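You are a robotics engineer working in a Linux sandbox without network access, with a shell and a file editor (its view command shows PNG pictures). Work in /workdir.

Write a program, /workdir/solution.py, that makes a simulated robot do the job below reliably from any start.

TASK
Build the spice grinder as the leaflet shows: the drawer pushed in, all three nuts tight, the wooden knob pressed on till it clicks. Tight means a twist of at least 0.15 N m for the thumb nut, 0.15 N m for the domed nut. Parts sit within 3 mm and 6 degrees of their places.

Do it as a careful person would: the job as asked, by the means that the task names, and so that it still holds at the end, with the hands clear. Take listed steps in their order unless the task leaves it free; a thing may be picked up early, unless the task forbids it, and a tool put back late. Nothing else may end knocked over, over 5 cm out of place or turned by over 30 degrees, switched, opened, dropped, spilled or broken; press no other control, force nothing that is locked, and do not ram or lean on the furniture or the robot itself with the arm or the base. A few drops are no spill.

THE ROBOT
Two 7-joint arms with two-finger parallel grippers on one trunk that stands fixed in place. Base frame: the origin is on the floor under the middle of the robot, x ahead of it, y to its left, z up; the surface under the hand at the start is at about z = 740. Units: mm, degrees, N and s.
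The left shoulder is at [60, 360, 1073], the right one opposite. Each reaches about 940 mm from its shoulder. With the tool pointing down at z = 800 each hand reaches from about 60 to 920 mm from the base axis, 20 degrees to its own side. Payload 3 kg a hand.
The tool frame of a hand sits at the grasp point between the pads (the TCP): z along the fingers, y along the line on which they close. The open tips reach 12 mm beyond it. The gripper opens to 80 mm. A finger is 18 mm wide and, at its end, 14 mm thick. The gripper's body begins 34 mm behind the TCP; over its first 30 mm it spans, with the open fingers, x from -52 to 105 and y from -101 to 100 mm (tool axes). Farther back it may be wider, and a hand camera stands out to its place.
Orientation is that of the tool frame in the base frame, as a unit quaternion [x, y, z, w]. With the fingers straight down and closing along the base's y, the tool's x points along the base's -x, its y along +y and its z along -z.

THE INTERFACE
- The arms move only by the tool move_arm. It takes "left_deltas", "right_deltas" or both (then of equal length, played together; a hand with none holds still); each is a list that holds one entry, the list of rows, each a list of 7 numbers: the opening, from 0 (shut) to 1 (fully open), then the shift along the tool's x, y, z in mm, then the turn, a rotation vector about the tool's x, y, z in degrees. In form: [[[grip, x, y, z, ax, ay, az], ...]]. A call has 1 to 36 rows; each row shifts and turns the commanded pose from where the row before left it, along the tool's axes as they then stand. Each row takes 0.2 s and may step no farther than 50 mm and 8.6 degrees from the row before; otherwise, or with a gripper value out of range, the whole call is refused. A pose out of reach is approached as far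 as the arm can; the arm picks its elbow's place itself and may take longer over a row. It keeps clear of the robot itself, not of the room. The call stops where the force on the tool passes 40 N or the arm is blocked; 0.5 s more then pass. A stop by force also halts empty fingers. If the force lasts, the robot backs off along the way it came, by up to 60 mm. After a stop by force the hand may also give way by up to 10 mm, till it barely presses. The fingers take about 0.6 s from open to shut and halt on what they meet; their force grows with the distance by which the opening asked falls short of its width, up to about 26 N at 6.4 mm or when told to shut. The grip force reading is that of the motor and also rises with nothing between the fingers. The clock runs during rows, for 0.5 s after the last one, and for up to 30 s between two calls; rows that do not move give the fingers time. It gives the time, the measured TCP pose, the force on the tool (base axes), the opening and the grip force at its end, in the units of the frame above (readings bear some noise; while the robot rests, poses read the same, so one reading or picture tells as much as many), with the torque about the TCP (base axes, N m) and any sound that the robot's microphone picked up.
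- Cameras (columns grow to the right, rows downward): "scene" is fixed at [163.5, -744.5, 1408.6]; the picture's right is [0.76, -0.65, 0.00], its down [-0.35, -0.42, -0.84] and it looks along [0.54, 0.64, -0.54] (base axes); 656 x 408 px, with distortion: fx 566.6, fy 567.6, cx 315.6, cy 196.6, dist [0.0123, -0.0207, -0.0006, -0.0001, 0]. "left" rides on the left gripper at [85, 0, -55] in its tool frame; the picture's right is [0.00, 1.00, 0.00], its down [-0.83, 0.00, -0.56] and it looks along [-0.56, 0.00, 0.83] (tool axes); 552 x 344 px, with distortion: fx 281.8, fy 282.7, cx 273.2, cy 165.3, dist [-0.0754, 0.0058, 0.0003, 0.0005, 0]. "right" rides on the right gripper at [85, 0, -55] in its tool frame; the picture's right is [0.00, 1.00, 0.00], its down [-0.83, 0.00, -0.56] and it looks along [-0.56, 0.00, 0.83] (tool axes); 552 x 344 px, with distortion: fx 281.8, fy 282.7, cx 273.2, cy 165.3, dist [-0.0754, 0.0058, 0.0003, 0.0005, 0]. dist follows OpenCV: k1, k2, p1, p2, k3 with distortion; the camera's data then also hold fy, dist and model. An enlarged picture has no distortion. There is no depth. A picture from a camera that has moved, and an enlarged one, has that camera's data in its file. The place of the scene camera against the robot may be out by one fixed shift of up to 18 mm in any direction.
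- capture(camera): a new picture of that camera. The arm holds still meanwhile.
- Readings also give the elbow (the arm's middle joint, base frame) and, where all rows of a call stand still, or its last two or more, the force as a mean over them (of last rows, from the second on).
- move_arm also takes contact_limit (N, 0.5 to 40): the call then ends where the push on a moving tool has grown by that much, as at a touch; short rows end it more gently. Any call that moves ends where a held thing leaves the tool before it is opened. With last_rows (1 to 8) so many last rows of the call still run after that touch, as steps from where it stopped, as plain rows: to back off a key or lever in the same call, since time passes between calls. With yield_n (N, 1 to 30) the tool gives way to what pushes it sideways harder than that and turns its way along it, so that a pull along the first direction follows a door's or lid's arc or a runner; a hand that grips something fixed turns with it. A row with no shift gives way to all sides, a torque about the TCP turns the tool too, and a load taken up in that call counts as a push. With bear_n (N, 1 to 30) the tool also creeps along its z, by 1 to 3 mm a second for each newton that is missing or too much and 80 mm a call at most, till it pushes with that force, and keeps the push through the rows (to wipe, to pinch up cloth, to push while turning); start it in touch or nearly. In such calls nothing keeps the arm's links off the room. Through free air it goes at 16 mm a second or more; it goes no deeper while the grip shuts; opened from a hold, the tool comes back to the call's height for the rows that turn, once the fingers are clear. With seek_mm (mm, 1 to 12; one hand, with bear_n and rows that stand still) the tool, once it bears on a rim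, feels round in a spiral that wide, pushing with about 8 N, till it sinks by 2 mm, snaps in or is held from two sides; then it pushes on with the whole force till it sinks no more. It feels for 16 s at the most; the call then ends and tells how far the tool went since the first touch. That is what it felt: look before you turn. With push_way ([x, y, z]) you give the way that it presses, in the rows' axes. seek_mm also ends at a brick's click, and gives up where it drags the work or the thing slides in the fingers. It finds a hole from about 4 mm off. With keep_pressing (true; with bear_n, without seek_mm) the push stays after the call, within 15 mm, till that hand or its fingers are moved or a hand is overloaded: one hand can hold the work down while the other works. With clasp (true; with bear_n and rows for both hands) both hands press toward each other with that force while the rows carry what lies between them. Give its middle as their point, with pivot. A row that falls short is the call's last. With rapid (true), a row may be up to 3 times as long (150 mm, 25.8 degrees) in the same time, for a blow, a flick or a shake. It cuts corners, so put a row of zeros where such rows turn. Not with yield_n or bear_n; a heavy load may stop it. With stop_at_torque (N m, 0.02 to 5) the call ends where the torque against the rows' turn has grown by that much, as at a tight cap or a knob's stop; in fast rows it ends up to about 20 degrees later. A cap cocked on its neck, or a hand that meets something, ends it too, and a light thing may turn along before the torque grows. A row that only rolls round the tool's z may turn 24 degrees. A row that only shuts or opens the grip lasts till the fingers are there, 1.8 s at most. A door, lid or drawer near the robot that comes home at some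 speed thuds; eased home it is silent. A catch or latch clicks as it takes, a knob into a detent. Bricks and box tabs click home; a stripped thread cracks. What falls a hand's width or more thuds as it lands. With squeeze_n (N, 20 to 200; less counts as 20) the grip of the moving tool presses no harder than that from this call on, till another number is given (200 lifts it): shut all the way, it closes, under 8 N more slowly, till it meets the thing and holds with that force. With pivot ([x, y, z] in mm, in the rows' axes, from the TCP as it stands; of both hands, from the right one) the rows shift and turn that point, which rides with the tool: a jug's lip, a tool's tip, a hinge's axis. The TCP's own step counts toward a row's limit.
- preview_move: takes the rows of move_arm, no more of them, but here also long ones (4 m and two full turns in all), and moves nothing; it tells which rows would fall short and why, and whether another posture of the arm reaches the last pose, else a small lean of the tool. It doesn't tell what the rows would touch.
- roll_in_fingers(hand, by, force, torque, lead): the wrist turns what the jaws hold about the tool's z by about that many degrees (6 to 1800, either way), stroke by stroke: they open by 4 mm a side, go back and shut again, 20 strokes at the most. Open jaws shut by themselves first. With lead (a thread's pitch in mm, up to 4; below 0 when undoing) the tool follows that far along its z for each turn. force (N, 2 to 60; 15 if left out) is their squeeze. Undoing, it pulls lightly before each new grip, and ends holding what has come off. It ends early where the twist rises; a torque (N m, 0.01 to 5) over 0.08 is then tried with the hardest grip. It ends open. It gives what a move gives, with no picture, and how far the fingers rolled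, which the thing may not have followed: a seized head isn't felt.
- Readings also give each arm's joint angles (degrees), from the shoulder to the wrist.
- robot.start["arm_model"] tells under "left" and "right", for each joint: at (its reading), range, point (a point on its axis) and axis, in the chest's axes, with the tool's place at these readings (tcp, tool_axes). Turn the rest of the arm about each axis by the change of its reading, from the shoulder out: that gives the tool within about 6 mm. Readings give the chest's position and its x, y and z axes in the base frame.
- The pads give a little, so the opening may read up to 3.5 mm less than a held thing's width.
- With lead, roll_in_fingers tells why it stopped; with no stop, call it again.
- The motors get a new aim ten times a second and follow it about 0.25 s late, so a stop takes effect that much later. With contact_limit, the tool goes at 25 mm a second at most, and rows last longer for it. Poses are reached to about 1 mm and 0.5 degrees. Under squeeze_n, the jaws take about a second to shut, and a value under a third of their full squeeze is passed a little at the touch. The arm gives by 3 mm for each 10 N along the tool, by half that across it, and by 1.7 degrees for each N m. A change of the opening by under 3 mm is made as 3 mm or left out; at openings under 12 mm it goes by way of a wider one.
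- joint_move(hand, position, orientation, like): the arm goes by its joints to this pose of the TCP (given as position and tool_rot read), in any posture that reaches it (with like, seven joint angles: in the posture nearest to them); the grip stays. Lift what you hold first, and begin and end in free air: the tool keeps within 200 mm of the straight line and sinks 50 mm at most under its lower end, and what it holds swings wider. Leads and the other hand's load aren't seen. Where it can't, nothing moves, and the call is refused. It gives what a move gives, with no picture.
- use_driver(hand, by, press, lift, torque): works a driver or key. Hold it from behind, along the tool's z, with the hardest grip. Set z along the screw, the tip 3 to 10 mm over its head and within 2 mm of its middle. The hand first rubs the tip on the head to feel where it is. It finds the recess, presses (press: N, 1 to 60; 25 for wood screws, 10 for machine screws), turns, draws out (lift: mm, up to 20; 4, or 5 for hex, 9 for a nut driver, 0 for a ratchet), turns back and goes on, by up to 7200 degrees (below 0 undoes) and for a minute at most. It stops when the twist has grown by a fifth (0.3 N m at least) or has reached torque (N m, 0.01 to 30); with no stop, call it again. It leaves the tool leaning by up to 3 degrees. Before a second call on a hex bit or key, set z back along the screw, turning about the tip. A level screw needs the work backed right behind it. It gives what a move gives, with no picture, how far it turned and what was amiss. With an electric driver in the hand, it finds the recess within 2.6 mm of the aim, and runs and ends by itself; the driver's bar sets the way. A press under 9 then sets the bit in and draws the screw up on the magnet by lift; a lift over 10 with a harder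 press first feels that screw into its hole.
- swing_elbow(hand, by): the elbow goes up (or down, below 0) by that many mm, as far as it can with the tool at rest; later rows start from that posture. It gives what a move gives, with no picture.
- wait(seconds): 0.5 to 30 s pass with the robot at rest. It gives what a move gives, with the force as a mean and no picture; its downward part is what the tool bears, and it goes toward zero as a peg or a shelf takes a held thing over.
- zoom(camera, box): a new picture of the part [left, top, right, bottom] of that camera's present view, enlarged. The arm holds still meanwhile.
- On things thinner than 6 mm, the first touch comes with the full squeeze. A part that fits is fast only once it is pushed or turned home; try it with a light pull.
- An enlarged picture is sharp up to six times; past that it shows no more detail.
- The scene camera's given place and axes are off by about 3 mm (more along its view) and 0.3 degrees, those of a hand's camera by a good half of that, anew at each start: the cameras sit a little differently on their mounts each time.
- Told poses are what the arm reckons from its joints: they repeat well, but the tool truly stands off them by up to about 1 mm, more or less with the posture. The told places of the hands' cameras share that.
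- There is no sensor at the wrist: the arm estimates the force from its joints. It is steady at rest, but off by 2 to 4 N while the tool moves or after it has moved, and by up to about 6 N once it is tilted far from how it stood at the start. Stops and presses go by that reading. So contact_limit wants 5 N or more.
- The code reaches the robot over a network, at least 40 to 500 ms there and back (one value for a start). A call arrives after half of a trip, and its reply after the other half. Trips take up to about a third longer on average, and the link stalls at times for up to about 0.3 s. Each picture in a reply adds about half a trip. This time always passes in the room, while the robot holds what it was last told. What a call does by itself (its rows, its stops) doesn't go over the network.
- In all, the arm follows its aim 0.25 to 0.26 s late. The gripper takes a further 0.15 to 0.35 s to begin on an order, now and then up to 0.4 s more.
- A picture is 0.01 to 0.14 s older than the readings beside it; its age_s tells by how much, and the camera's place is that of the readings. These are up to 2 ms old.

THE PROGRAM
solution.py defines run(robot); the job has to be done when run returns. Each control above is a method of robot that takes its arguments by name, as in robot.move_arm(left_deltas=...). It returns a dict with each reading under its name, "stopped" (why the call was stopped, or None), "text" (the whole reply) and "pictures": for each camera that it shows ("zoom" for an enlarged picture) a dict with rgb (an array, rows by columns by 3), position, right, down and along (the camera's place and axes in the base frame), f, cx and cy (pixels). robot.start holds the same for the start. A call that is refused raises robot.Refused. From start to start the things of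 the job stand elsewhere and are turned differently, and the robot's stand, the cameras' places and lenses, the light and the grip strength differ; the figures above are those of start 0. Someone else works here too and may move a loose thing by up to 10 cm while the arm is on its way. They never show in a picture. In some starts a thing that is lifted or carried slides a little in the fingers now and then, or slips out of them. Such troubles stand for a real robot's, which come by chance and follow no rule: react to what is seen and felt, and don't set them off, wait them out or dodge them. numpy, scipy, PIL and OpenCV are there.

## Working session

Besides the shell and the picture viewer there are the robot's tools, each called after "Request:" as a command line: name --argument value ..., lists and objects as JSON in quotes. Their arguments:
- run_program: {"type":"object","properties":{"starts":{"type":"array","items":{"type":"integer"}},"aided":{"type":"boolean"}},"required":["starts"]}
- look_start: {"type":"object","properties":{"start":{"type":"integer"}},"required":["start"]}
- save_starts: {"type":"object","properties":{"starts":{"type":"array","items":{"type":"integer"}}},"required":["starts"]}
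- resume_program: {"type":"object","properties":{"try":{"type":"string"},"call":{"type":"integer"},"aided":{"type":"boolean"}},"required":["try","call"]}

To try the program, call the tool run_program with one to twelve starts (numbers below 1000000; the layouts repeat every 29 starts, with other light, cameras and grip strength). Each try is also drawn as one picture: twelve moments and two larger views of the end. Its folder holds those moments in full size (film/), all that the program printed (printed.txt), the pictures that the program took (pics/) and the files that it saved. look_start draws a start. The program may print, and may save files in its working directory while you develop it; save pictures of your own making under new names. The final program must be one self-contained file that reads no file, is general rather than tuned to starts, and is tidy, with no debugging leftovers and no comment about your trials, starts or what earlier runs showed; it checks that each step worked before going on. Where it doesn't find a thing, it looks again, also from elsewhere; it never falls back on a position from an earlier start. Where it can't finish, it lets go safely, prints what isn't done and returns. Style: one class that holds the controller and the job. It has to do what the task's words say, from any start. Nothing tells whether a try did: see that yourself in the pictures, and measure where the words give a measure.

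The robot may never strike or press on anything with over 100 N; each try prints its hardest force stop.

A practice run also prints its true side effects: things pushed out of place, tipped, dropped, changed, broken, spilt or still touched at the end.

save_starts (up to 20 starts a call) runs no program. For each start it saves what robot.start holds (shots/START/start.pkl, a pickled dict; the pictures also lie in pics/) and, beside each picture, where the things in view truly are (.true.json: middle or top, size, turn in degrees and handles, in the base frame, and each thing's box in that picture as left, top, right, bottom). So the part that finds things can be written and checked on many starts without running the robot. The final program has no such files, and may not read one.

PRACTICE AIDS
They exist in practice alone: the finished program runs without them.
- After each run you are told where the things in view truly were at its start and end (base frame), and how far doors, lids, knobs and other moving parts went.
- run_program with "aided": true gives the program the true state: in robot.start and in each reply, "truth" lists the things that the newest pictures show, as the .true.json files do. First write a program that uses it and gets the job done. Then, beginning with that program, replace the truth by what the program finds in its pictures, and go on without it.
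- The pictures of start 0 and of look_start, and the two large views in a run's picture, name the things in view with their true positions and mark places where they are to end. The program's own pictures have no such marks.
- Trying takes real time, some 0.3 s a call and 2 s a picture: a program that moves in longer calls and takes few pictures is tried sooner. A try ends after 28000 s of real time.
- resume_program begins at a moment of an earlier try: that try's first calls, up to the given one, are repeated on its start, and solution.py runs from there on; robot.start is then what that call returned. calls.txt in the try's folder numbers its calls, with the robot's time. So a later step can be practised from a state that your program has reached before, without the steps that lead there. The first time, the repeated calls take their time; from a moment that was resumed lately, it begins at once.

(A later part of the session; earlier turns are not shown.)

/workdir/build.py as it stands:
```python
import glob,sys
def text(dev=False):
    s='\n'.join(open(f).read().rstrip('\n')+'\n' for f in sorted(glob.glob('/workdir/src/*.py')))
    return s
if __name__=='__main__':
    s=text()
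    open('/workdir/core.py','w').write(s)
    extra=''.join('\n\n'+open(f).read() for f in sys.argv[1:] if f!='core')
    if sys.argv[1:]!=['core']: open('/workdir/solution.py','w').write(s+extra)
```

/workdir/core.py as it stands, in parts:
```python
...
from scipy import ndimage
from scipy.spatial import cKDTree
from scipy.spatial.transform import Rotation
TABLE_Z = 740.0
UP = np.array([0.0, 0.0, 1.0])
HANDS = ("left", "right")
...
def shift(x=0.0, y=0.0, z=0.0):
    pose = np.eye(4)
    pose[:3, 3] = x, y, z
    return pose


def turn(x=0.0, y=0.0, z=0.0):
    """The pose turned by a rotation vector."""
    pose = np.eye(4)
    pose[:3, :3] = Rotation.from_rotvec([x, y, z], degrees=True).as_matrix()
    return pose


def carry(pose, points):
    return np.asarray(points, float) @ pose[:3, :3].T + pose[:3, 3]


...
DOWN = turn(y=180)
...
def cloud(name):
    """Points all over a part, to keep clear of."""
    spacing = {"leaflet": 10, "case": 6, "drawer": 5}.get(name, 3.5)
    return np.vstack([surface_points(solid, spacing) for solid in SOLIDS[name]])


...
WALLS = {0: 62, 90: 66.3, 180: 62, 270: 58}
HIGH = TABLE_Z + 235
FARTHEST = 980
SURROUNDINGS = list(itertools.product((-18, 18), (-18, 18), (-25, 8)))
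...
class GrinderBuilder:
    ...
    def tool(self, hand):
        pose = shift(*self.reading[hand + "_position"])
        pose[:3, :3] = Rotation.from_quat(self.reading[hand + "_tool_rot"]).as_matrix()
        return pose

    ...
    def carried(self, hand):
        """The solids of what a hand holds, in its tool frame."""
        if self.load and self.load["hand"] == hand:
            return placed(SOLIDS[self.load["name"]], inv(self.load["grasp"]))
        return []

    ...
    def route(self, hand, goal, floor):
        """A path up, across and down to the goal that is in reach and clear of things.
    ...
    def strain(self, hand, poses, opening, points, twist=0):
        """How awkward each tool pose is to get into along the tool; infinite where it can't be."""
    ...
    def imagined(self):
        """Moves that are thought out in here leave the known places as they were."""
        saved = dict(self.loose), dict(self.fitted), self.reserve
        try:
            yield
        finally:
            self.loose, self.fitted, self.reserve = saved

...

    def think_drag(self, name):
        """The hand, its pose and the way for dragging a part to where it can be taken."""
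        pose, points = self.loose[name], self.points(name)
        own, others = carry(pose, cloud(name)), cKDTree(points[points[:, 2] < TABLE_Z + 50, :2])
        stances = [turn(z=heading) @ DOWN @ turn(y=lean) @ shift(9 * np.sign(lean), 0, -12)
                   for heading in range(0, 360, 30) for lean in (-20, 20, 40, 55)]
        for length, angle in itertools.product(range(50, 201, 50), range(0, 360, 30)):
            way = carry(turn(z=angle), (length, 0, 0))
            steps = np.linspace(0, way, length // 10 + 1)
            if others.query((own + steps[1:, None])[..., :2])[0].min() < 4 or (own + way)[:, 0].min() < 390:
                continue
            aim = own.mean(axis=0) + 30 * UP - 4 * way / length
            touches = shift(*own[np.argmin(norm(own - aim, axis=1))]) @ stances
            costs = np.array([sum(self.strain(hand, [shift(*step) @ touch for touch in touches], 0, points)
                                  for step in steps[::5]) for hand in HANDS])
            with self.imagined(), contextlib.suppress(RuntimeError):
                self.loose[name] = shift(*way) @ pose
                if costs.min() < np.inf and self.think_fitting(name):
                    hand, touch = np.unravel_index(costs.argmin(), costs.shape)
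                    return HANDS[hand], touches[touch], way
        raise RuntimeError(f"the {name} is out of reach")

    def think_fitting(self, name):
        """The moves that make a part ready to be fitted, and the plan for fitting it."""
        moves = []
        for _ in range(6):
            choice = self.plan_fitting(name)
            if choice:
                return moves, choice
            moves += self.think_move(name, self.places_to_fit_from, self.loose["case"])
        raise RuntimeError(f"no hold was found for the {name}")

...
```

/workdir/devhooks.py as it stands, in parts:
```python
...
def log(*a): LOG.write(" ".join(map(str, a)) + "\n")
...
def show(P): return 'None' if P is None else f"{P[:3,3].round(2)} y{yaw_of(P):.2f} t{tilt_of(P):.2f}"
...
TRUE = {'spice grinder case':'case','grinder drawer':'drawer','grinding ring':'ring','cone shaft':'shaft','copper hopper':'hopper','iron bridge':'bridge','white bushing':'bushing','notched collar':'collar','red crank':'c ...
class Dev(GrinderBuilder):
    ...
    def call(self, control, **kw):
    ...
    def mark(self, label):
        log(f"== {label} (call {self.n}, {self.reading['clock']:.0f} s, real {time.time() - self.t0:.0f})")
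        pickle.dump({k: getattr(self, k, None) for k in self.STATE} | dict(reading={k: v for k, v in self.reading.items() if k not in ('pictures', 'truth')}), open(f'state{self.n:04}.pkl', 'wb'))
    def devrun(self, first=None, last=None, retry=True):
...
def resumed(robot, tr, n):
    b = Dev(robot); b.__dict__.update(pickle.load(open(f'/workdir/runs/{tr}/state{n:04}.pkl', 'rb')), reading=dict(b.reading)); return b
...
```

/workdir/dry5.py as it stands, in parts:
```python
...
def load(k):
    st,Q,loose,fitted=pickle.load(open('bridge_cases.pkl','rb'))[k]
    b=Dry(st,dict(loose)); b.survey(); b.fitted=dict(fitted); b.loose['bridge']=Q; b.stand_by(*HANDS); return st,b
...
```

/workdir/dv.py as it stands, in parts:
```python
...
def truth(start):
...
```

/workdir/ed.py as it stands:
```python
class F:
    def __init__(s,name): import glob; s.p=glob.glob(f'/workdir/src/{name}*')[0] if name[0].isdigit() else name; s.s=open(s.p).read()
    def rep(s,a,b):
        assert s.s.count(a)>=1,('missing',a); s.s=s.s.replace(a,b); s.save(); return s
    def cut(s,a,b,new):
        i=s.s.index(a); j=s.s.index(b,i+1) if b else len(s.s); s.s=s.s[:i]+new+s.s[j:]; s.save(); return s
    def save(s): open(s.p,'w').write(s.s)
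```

```bash
cd /workdir && export OMP_NUM_THREADS=1; python - <<'EOF'
from ed import F
F('10').rep("from scipy.spatial import cKDTree","from scipy.spatial import ConvexHull, cKDTree")
F('70').cut("    def think_drag(self, name):","    def think_fitting(self, name):",'''    def drag_ways(self, name):
        """The ways that are open to a part on the table; it may brush what it lies against."""
        own, points = carry(self.loose[name], cloud(name)), self.points(name)
        sides = ConvexHull(own[:, :2]).equations
        near = points[(points[:, 2] < TABLE_Z + 50) & (norm(points - own.mean(axis=0), axis=1) < 300)]

        def gap(step):
            return ((near - step)[:, :2] @ sides[:, :2].T + sides[:, 2]).max(axis=1).min(initial=np.inf)

        least = min(4, gap(0) - 3)
        for length, angle in itertools.product(range(50, 201, 50), range(0, 360, 10)):
            way = carry(turn(z=angle), (length, 0, 0))
            x, y, _ = (own + way).T
            if (x.min() > 390 and np.abs(y).max() < 540
                    and all(gap(step) > least for step in np.linspace(0, way, length // 10 + 1))):
                yield way

    def plan_drag(self, name, way):
        """The hand, its pose and the way for dragging a part, or None."""
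        own, points = carry(self.loose[name], cloud(name)), self.points(name)
        aim = own.mean(axis=0) + 30 * UP - 4 * way / norm(way)
        touches = shift(*own[np.argmin(norm(own - aim, axis=1))]) @ DRAG_STANCES
        steps = np.linspace(0, way, round(norm(way) / 50) + 1)
        costs = np.array([sum(self.strain(hand, shift(*step) @ touches, 0, points) for step in steps)
                          for hand in HANDS])
        hand, touch = np.unravel_index(costs.argmin(), costs.shape)
        return (HANDS[hand], touches[touch], way) if costs.min() < np.inf else None

    def think_drag(self, name):
        """The first of the fewest drags that bring a part to where it can be taken."""
        reached = [(self.loose[name], None)]
        with self.imagined():
            for pose, first in itertools.islice(reached, 20):
                self.loose[name] = pose
                for way in self.drag_ways(name):
                    place = shift(*way) @ pose
                    is_new = all(norm((place - other)[:2, 3]) > 24 for other, _ in reached)
                    drag = is_new and self.plan_drag(name, way)
                    if drag:
                        reached.append((place, first or drag))
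                        with self.imagined(), contextlib.suppress(RuntimeError):
                            self.loose[name] = place
                            self.think_fitting(name)
                            return first or drag
        raise RuntimeError(f"the {name} is out of reach")

''')
F('60').rep("HIGH = TABLE_Z + 235\n",'''DRAG_STANCES = [turn(z=heading) @ DOWN @ turn(y=lean) @ shift(9 * np.sign(lean), 0, -12)
                for heading in range(0, 360, 30) for lean in (-20, 20, 40, 55)]
HIGH = TABLE_Z + 235
''')
EOF
python -c "import dv"; (timeout 560 python dry5.py k 6 7 8 14 18 23 33 35 43 45 47 > a.txt 2>&1 &) ; timeout 560 python dry5.py k 0 1 16 24 > b.txt 2>&1; sleep 5; cat a.txt b.txt | sort -n | cut -c1-250
```

```text
0 0 [ 811. -254.] -93 rel [45. 76.] ok 108s DRAG:r20>[47, 17] DRAG:r20>[-47, 17] bridge:r[0, 20]>[560, -420]@180 bridge:r
1 0 [ 846. -180.] -96 rel [-25. 119.] ok 143s DRAG:r20>[9, -49] DRAG:r20>[-49, -9] bridge:r
6 2 [ 804. -177.] -96 rel [15. 77.] ok 13s DRAG:r20>[-26, -148] bridge:r
7 2 [ 818. -190.] -83 rel [25. 92.] ok 30s DRAG:r20>[9, -49] DRAG:r20>[-64, -77] bridge:r
8 2 [ 812. -132.] -97 rel [-32.  78.] ok 13s DRAG:r20>[-35, -197] bridge:r
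14 4 [ 777. -295.] -107 rel [-5. 73.] ok 60s DRAG:r20>[-34, -94] bridge:r
16 5 [ 785. -138.] -83 rel [ 9. 73.] ok 251s DRAG:r20>[17, -98] DRAG:r20>[-26, -148] bridge:r
18 6 [ 831. -220.] -91 rel [-7. 83.] ok 20s DRAG:r20>[-35, -197] bridge:r
23 7 [881. -80.] -115 rel [-56.  81.] FAIL the bridge is out of reach 15s
33 11 [ 888. -245.] -91 rel [55. 66.] ok 47s DRAG:r40>[0, -50] DRAG:r20>[-64, -77] bridge:r
35 11 [ 881. -140.] -82 rel [-51.  66.] ok 183s DRAG:r40>[-9, 49] DRAG:r55>[0, 50] DRAG:r55>[-38, -32] DRAG:r40>[-38, 32] bridge:r
43 14 [ 843. -191.] -118 rel [15. 72.] ok 22s DRAG:r20>[-25, -43] bridge:r
45 15 [ 888. -124.] -88 rel [21. 74.] ok 89s DRAG:r40>[0, -100] DRAG:r20>[-51, -141] bridge:r[0, 10]>[740, -340]@0 bridge:r
```

```bash
cd /workdir && pkill -f dry5; cat > e1.py <<'EOF'
def run(robot):
    b=resumed(robot,'077_start130',82); b.mark('A')
    b.drag('bridge',*b.think_drag('bridge')); log(show(b.loose['bridge']), b.truth.get('bridge'), b.truth.get('rest'))
    b.devrun('bridge','seat bridge')
EOF
python build.py devhooks.py e1.py; tail -3 runs/077_start130/calls.txt
```

```text
300 576.9 s move_arm
301 579.5 s move_arm
302 579.9 s zoom
```

Request:
resume_program --try "077_start130" --call 302 --aided true

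```text
start 130: the program ran to its end; ended at 667 s after 56 calls; force stops 0; side effects: none; picture: runs/078_start130/film.png
truly, at the start (base frame, mm): spice grinder case middle [752.0, 54.0, 813.0], turned 100.0 degrees; grinder drawer middle [468.0, 102.0, 762.0], turned 90.0 degrees; grinding ring middle [817.0, 211.0, 751.0], turned 161.0 degrees; cone shaft middle [713.0, 339.0, 791.0], turned -103.0 degrees; copper hopper middle [529.0, 266.0, 761.0], turned 36.0 degrees; iron bridge middle [804.0, -164.0, 754.0], turned -107.0 degrees; white bushing middle [810.0, 280.0, 747.0], turned 114.0 degrees; notched collar middle [544.0, -318.0, 744.0], turned 141.0 degrees; red crank middle [606.0, -140.0, 752.0], turned 5.0 degrees; thumb nut middle [606.0, 153.0, 747.0], turned -24.0 degrees; thumb nut middle [584.0, 26.0, 747.0], turned -113.0 degrees; domed nut middle [563.0, -58.0, 749.0], turned -141.0 degrees; wooden knob middle [594.0, -217.0, 754.0], turned 74.0 degrees; grinder parts rest middle [778.0, -155.0, 745.0], turned -107.0 degrees
truly, at the end (base frame, mm): spice grinder case middle [680.0, 23.0, 813.0], turned -137.0 degrees; grinder drawer middle [666.0, 39.0, 776.0], turned -137.0 degrees; grinding ring middle [680.0, 23.0, 821.0], turned 160.0 degrees; cone shaft middle [681.0, 23.0, 861.0], turned -102.0 degrees; copper hopper middle [680.0, 22.0, 843.0], turned 34.0 degrees; iron bridge middle [681.0, 23.0, 868.0], turned -137.0 degrees; white bushing middle [810.0, 280.0, 747.0], turned 114.0 degrees; notched collar middle [544.0, -318.0, 744.0], turned 141.0 degrees; red crank middle [606.0, -140.0, 752.0], turned 5.0 degrees; thumb nut middle [606.0, 153.0, 747.0], turned -24.0 degrees; thumb nut middle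 [479.0, -100.0, 747.0], turned -112.0 degrees; domed nut middle [563.0, -58.0, 749.0], turned -141.0 degrees; wooden knob middle [594.0, -217.0, 754.0], turned 74.0 degrees; grinder parts rest middle [776.0, -154.0, 745.0], turned -109.0 degrees; leaflet middle [985.0, -165.0, 873.0], turned -88.0 degrees
```

```bash
cd /workdir && cp clean_v8.py solution.py; cut -c1-260 runs/078_start130/log.txt | head -40
```

```text
== A (call 82, 580 s, real 46)
 drag bridge right [ 850.34 -179.1   762.35] (np.float64(0.0), array([  0., -20.,   0.])) [-25.  -43.3   0. ]
   #86 590s r {'contact_limit': 6} p[851.0, -179.1, 763.3] F[0.1, -1.2, 0.5] gap 0.0 stopped in row 8 (right hand): the force on the tool changed by as much as was asked; the  
   #87 594s r {'bear_n': 10} p[828.3, -219.1, 763.1] F[1.7, 2.7, 9.6] gap 0.0  
  see #92 bridge: OK q0.89 c0.60 [ 817.62 -227.78  740.32] y61.57 t0.66 moved(tool) [ 0.71 -0.07 -0.32] [-0.14 -0.65  0.18] true-err [-0.41  1.26  0.18] yaw -118.0 tilt 0
[ 818.04 -228.35  740.  ] y61.75 t0.00 [{'name': 'iron bridge', 'centre': [818.0, -229.0, 744.0], 'size': [140.0, 28.0, 8.0], 'yaw': -118.0, 'tilt': 0, 'foot_top_z': [740.0, 748.0]}] None
== bridge (call 96, 610 s, real 57)
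 pick bridge right at [ 804. -254.  754.] heading 62 lean [0. 0. 0.]
  see #100 bridge: OK q0.79 c0.60 [ 818.44 -229.44  742.31] y61.68 t0.22 moved(tool) [ 0.77 -0.86 -2.32] [-0.03 -0.21  0.07] true-err [ 0.43 -0.46  2.17] yaw -118.0 tilt 0
   #103 620s r {'contact_limit': 10} p[803.4, -255.0, 754.4] F[-0.6, -1.2, 0.3] gap 44.0  
  gap 27.9
  see #113 case: OK q0.72 c0.67 [680.32  22.32 739.99] y-136.67 t0.11 moved(tool) [-0.42 -0.73  0.01] [-0.01 -0.11 -0.2 ] true-err [ 0.23 -0.78  0.49] yaw -137.0 tilt 0
  see #114 bridge: OK q0.82 c0.59 [679.66  22.84 926.95] y43.65 t0.37 moved(tool) [ 0.19  0.21 -1.44] [-0.    0.08 -0.47] true-err [-0.37 -0.15  0.81] yaw -136.0 tilt 0
  see #117 case: OK q0.68 c0.71 [680.49  22.7  740.05] y-136.50 t0.19 moved(tool) [-0.38  0.16 -0.05] [ 0.01 -0.07 -0.17] true-err [ 0.31 -0.46  0.55] yaw -137.0 tilt 0
  see #118 bridge: OK q0.86 c0.57 [680.48  22.74 894.72] y43.19 t0.31 moved(tool) [-0.09  0.01  0.14] [-0.02  0.22 -0.01] true-err [-0.5  -0.27  0.58] yaw -137.0 tilt 0
   #121 646s r {'contact_limit': 6} p[659.2, 2.3, 879.1] F[-1.0, 0.1, -2.4] gap 27.9 stopped in row 9 (right hand): the force on the tool changed by as much as was asked; the  
  see #124 case: OK q0.66 c0.68 [679.95  22.52 739.64] y-136.67 t0.11 moved(tool) [0.52 0.24 0.4 ] [-0.09  0.12  0.16] true-err [-0.05 -0.62  0.14] yaw -137.0 tilt 0
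  see #125 bridge: OK q0.73 c0.58 [680.45  22.07 866.97] y43.08 t2.93 moved(tool) [-0.22 -0.5  -0.33] [-0.22 -2.85  0.27] true-err [-0.68 -0.08 -0.17] yaw -137.0 tilt 3
  sighted bridge True [ -0.21   0.5  127.33] y179.75 t2.86
== seat bridge (call 125, 649 s, real 76)
  see #127 case: OK q0.90 c0.31 [679.57  22.45 740.49] y-136.76 t0.10 moved(tool) [ 0.37  0.12 -0.85] [0.02 0.11 0.1 ] true-err [-0.32 -0.6   0.99] yaw -137.0 tilt 0
  see #128 bridge: OK q0.67 c0.59 [680.18  22.27 868.36] y42.82 t2.63 moved(tool) [ 0.01  0.15 -0.53] [0.07 0.18 0.16] true-err [-0.94  0.14  1.21] yaw -137.0 tilt 3
  sighted bridge True [ -0.24   0.35 127.87] y179.59 t2.66
   #132 660s r {'contact_limit': 6} p[708.3, 48.0, 890.3] F[0.1, -0.7, 0.1] gap 0.0 stopped in row 4 (right hand): the force on the tool changed by as much as was asked; the  
   #133 662s r {'bear_n': 12} p[708.6, 48.1, 884.8] F[-3.0, -3.6, 13.0] gap 0.0  
  see #136 case: OK q0.90 c0.31 [679.82  22.25 740.52] y-136.70 t0.10 moved(tool) [-0.13 -0.29 -0.03] [-0.01 -0.01 -0.06] true-err [-0.08 -0.81  1.02] yaw -137.0 tilt 0
  see #137 bridge: OK q0.67 c0.60 [680.34  22.35 865.26] y43.19 t0.47 moved(tool) [-0.07  0.29  3.13] [ 0.48  2.57 -0.32] true-err [-0.64 -0.67  1.12] yaw -137.0 tilt 0
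  sighted bridge True [ -0.39   0.09 124.74] y179.90 t0.38
== end (call 137, 665 s, real 83)
AUDIT drawe [-0.7, 1.1, -1.0] t0 y0; ring [0.0, 0.0, -0.5] t0; shaft [-0.7, 0.7, -0.5] t0; hoppe [0.7, 0.7, 0.0] t0; bridg [-0.7, 0.7, 0.0] t0; bushi [-270.3, -99.3, -126.5] t0; colla [332.0, 156.6, -141.5] t0; crank [121.3, 68.7, -150.5] t0 y142; thumb [25.5,
```

```bash
cd /workdir && cat e3.py; grep -l "bridge slipped" runs/*/printed.txt; for r in $(grep -l "bridge slipped" runs/*/log.txt); do echo $r; grep -n "bridge slipped" -B4 -A9 $r | cut -c1-220; done | head -50
```

```text
def run(robot):
    b=Dev(robot); rng=np.random.default_rng(int(abs(robot.start['left_position'][0])*100)%9973)
    b.attempt('find',b.survey)
    def state():
        b.call('capture',camera='scene'); t=b.truth['crank'][0]; return f"true {t['centre']} yaw {t['yaw']} tilt {t['tilt']} | seen {show(b.loose['crank'])}"
    def toss():
        case=b.loose['case']; b.loose['crank']
        places=[(P@shift(44)@resting('crank',0,0),c+rng.uniform(0,6)) for spot in b.free_places('crank',case)[:6] for P,c in spot if P[0,3]>470 and c<6]
        places=[(P@shift(44)@resting('crank',0,0),c+rng.uniform(0,6)) for spot in b.free_places('crank',case)[:6] for P,c in spot] if not places else places
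        hand,way,goal=b.plan('crank',places,'fit'); b.pick('crank',hand,way)
        mode=rng.integers(2)
        for _ in range(50):
            roll=rng.choice([-1,1])*(rng.uniform(60,75) if mode else rng.uniform(100,115))
            T=raised(goal@shift(44)@turn(z=rng.uniform(-90,90))@turn(x=roll)@shift(-44),110 if mode else 125)@way['grasp']
            if b.strain(hand,[T],40,b.points('crank'))[0]<np.inf: break
        b.travel(hand,T,floor=0); b.set_opening(hand,60); b.load=None; del b.loose['crank']; b.wanted='crank'
        b.move(hand,raised(b.tool(hand),80)); log('TOSS',roll)
    def right():
        for _ in range(4):
            log('STATE',state())
            if not is_tipped(b.loose['crank']): return
            try:
                with b.imagined(): moves=b.think_move('crank',b.places_aside,b.loose['case'])
            except RuntimeError: log('UNPLANNABLE'); raise SystemExit
            b.carry_out(moves)
        raise RuntimeError('still tipped')
    try:
        for k in range(4):
            if not b.attempt('toss',toss): return
            if not b.attempt('recover',b.recover): return
            if not b.attempt('right',right): return
    except SystemExit: pass
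runs/039_start16/printed.txt
runs/050_start58/printed.txt
runs/076_start130/printed.txt
runs/039_start16/log.txt
134-  see #322 bridge: OK q0.76 c0.53 [ 807.95 -180.21  750.  ] y90.04 t0.04 moved(tool) [-0.02  0.31 -0.23] [ 0.01 -0.04  0.12] true-err [-0.05 -0.21 -0.14] yaw -90.0 tilt 0
135-   #324 624s r {'contact_limit': 10} p[807.9, -209.6, 764.3] F[-0.2, 0.7, 1.1] gap 44.1  
136-  gap 27.6
137-   #327 630s r {} p[744.1, -119.4, 782.4] F[0.1, 1.1, 1.0] gap 0.0 stopped in row 6 (right hand): the held thing left the tool; the commanded pose is now the 
138:!! bridge: the bridge slipped out of the fingers
139-== RECOVER (call 327, 630 s, real 506)
140-  see #347 bridge: OK q0.43 c0.58 [ 784.13 -138.62  750.1 ] y79.72 t0.86 moved(tool) [0.27 1.28 0.43] [ 0.68 -0.52  2.58] true-err [ 0.15 -0.57 -0.05] yaw -102.0 tilt 8
141-  see #347 bridge: OK q0.55 c0.56 [ 783.84 -138.88  751.06] y77.71 t8.03 moved(tool) [-0.07 -0.37 -0.97] [ 4.23 -6.82  2.01] true-err [-0.13 -0.34  0.89] yaw -102.0 tilt 8
142- survey {'leafle': (1027.0, -299.0, -95), 'case': (641.0, 76.0, -162), 'rest': (781.0, -181.0, 90), 'crank': (859.0, -74.0, 96), 'knob': (611.0, -107.0, 43), 'collar': (613.0, -290.0, 0), 'bushin': (512.0, 44.0, 0), 
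143-== RECOVERED (call 347, 671 s, real 527)
144- pick bridge right at [ 778. -165.  768.] heading 78 lean [ 1.  8. -0.]
145-  see #351 bridge: OK q0.79 c0.53 [ 784.22 -139.11  749.96] y77.79 t7.99 moved(tool) [ 0.15 -0.42 -0.01] [ 0.03 -0.04 -0.07] true-err [ 0.25 -0.58 -0.22] yaw -102.0 tilt 8
146-   #353 681s r {'contact_limit': 10} p[778.2, -165.3, 768.5] F[0.3, 1.2, 0.8] gap 45.0  
147-  gap 27.6
runs/050_start58/log.txt
86- pick bridge right at [ 754. -185.  765.] heading 96 lean [ 0. -0.  0.]
87-  see #182 bridge: OK q0.83 c0.46 [ 758.27 -213.87  751.51] y96.32 t0.00 moved(tool) [ 0.24 -1.33 -1.08] [-0.   -0.    0.02] true-err [0.27 0.13 1.37] yaw -84.0 tilt 0
88-   #185 314s r {'contact_limit': 10} p[756.1, -185.1, 765.6] F[-0.1, 0.9, -0.6] gap 44.0  
89-   #190 320s r {} p[754.7, -184.8, 784.3] F[0.2, -1.2, -3.1] gap 0.0 stopped in row 4 (right hand): the held thing left the tool; the commanded pose is now the 
90:!! bridge: the bridge slipped out of the fingers
91-== RECOVER (call 190, 320 s, real 331)
92-  see #209 bridge: OK q0.72 c0.39 [ 757.09 -214.53  750.05] y97.19 t0.88 moved(tool) [-0.63 -0.09  0.35] [-0.85 -0.23 -0.02] true-err [ 0.03 -0.54 -0.09] yaw -83.0 tilt 0
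93- survey {'leafle': (969.0, -316.0, -97), 'case': (680.0, 17.0, -163), 'rest': (730.0, -216.0, 96), 'crank': (528.0, -137.0, 7), 'knob': (401.0, -55.0, -29), 'collar': (527.0, -116.0, 0), 'bushin': (811.0, -134.0, 0), 
94-== RECOVERED (call 211, 361 s, real 355)
95- pick bridge right at [ 760. -243.  765.] heading 97 lean [0. 0. 0.]
96-  see #215 bridge: OK q0.78 c0.36 [ 757.07 -213.4   750.96] y97.15 t0.04 moved(tool) [-0.51 -0.28 -0.55] [ 0.01 -0.04  0.03] true-err [0.07 0.6  0.82] yaw -83.0 tilt 0
97-   #218 370s r {'contact_limit': 10} p[761.1, -242.2, 765.0] F[-0.2, -1.1, 0.0] gap 44.5  
98-  gap 27.5
99-  see #222 case: OK q0.69 c0.63 [682.05  18.31 739.64] y-163.12 t0.22 moved(tool) [-2.61  0.34  0.37] [-0.02 -0.22  0.08] true-err [-0.22  1.2   0.14] yaw -163.0 tilt 0
```

```bash
cd /workdir && cat > e4.py <<'EOF'
class Butter(Dev):
    """drops parts at random, early in the carry"""
    fuse=None; dropped=()
    def pick(self,name,hand,way):
        self.fuse=None
        super().pick(name,hand,way)
        if name!='case' and name not in self.dropped and self.rng.uniform()<0.5:
            self.fuse=int(self.rng.exponential(2.5))
    def let_go(self):
        self.fuse=None; return super().let_go()
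    def travel(self,hand,goal,floor=HIGH):
        if self.fuse is None or not self.carried(hand): return super().travel(hand,goal,floor)
        path=self.route(hand,goal,floor); k,self.fuse=self.fuse,None
        if k+3>len(path): return super().travel(hand,goal,floor)
        rows=self.rows(hand,path[:k+3])
        for row in rows[k:]: row[0]=min(1,(self.gap(hand)+10)/80)
        name=self.load['name']; self.dropped+=(name,); was=self.loose[name]
        self.call('move_arm',**{hand+'_deltas':[rows]})
        self.load=None; del self.loose[name]
        log('DROP',name,k,'from',was[:3,3].round(),'at',self.tool(hand)[:3,3].round())
        raise RuntimeError(f'the {name} was dropped')
    def survey(self):
        try: return super().survey()
        finally:
            if self.wanted: log(' TRUE',self.wanted,[(t['centre'],t['yaw'],t['tilt']) for t in self.truth.get('thumb nut' if 'thumb' in self.wanted else self.wanted,[])])
def run(robot):
    b=Butter(robot); b.rng=np.random.default_rng(int(abs(robot.start['left_position'][0])*1000+robot.start['pictures']['scene']['rgb'].sum())%99733); b.devrun()
EOF
python build.py devhooks.py e4.py
```

```text
(no output)
```

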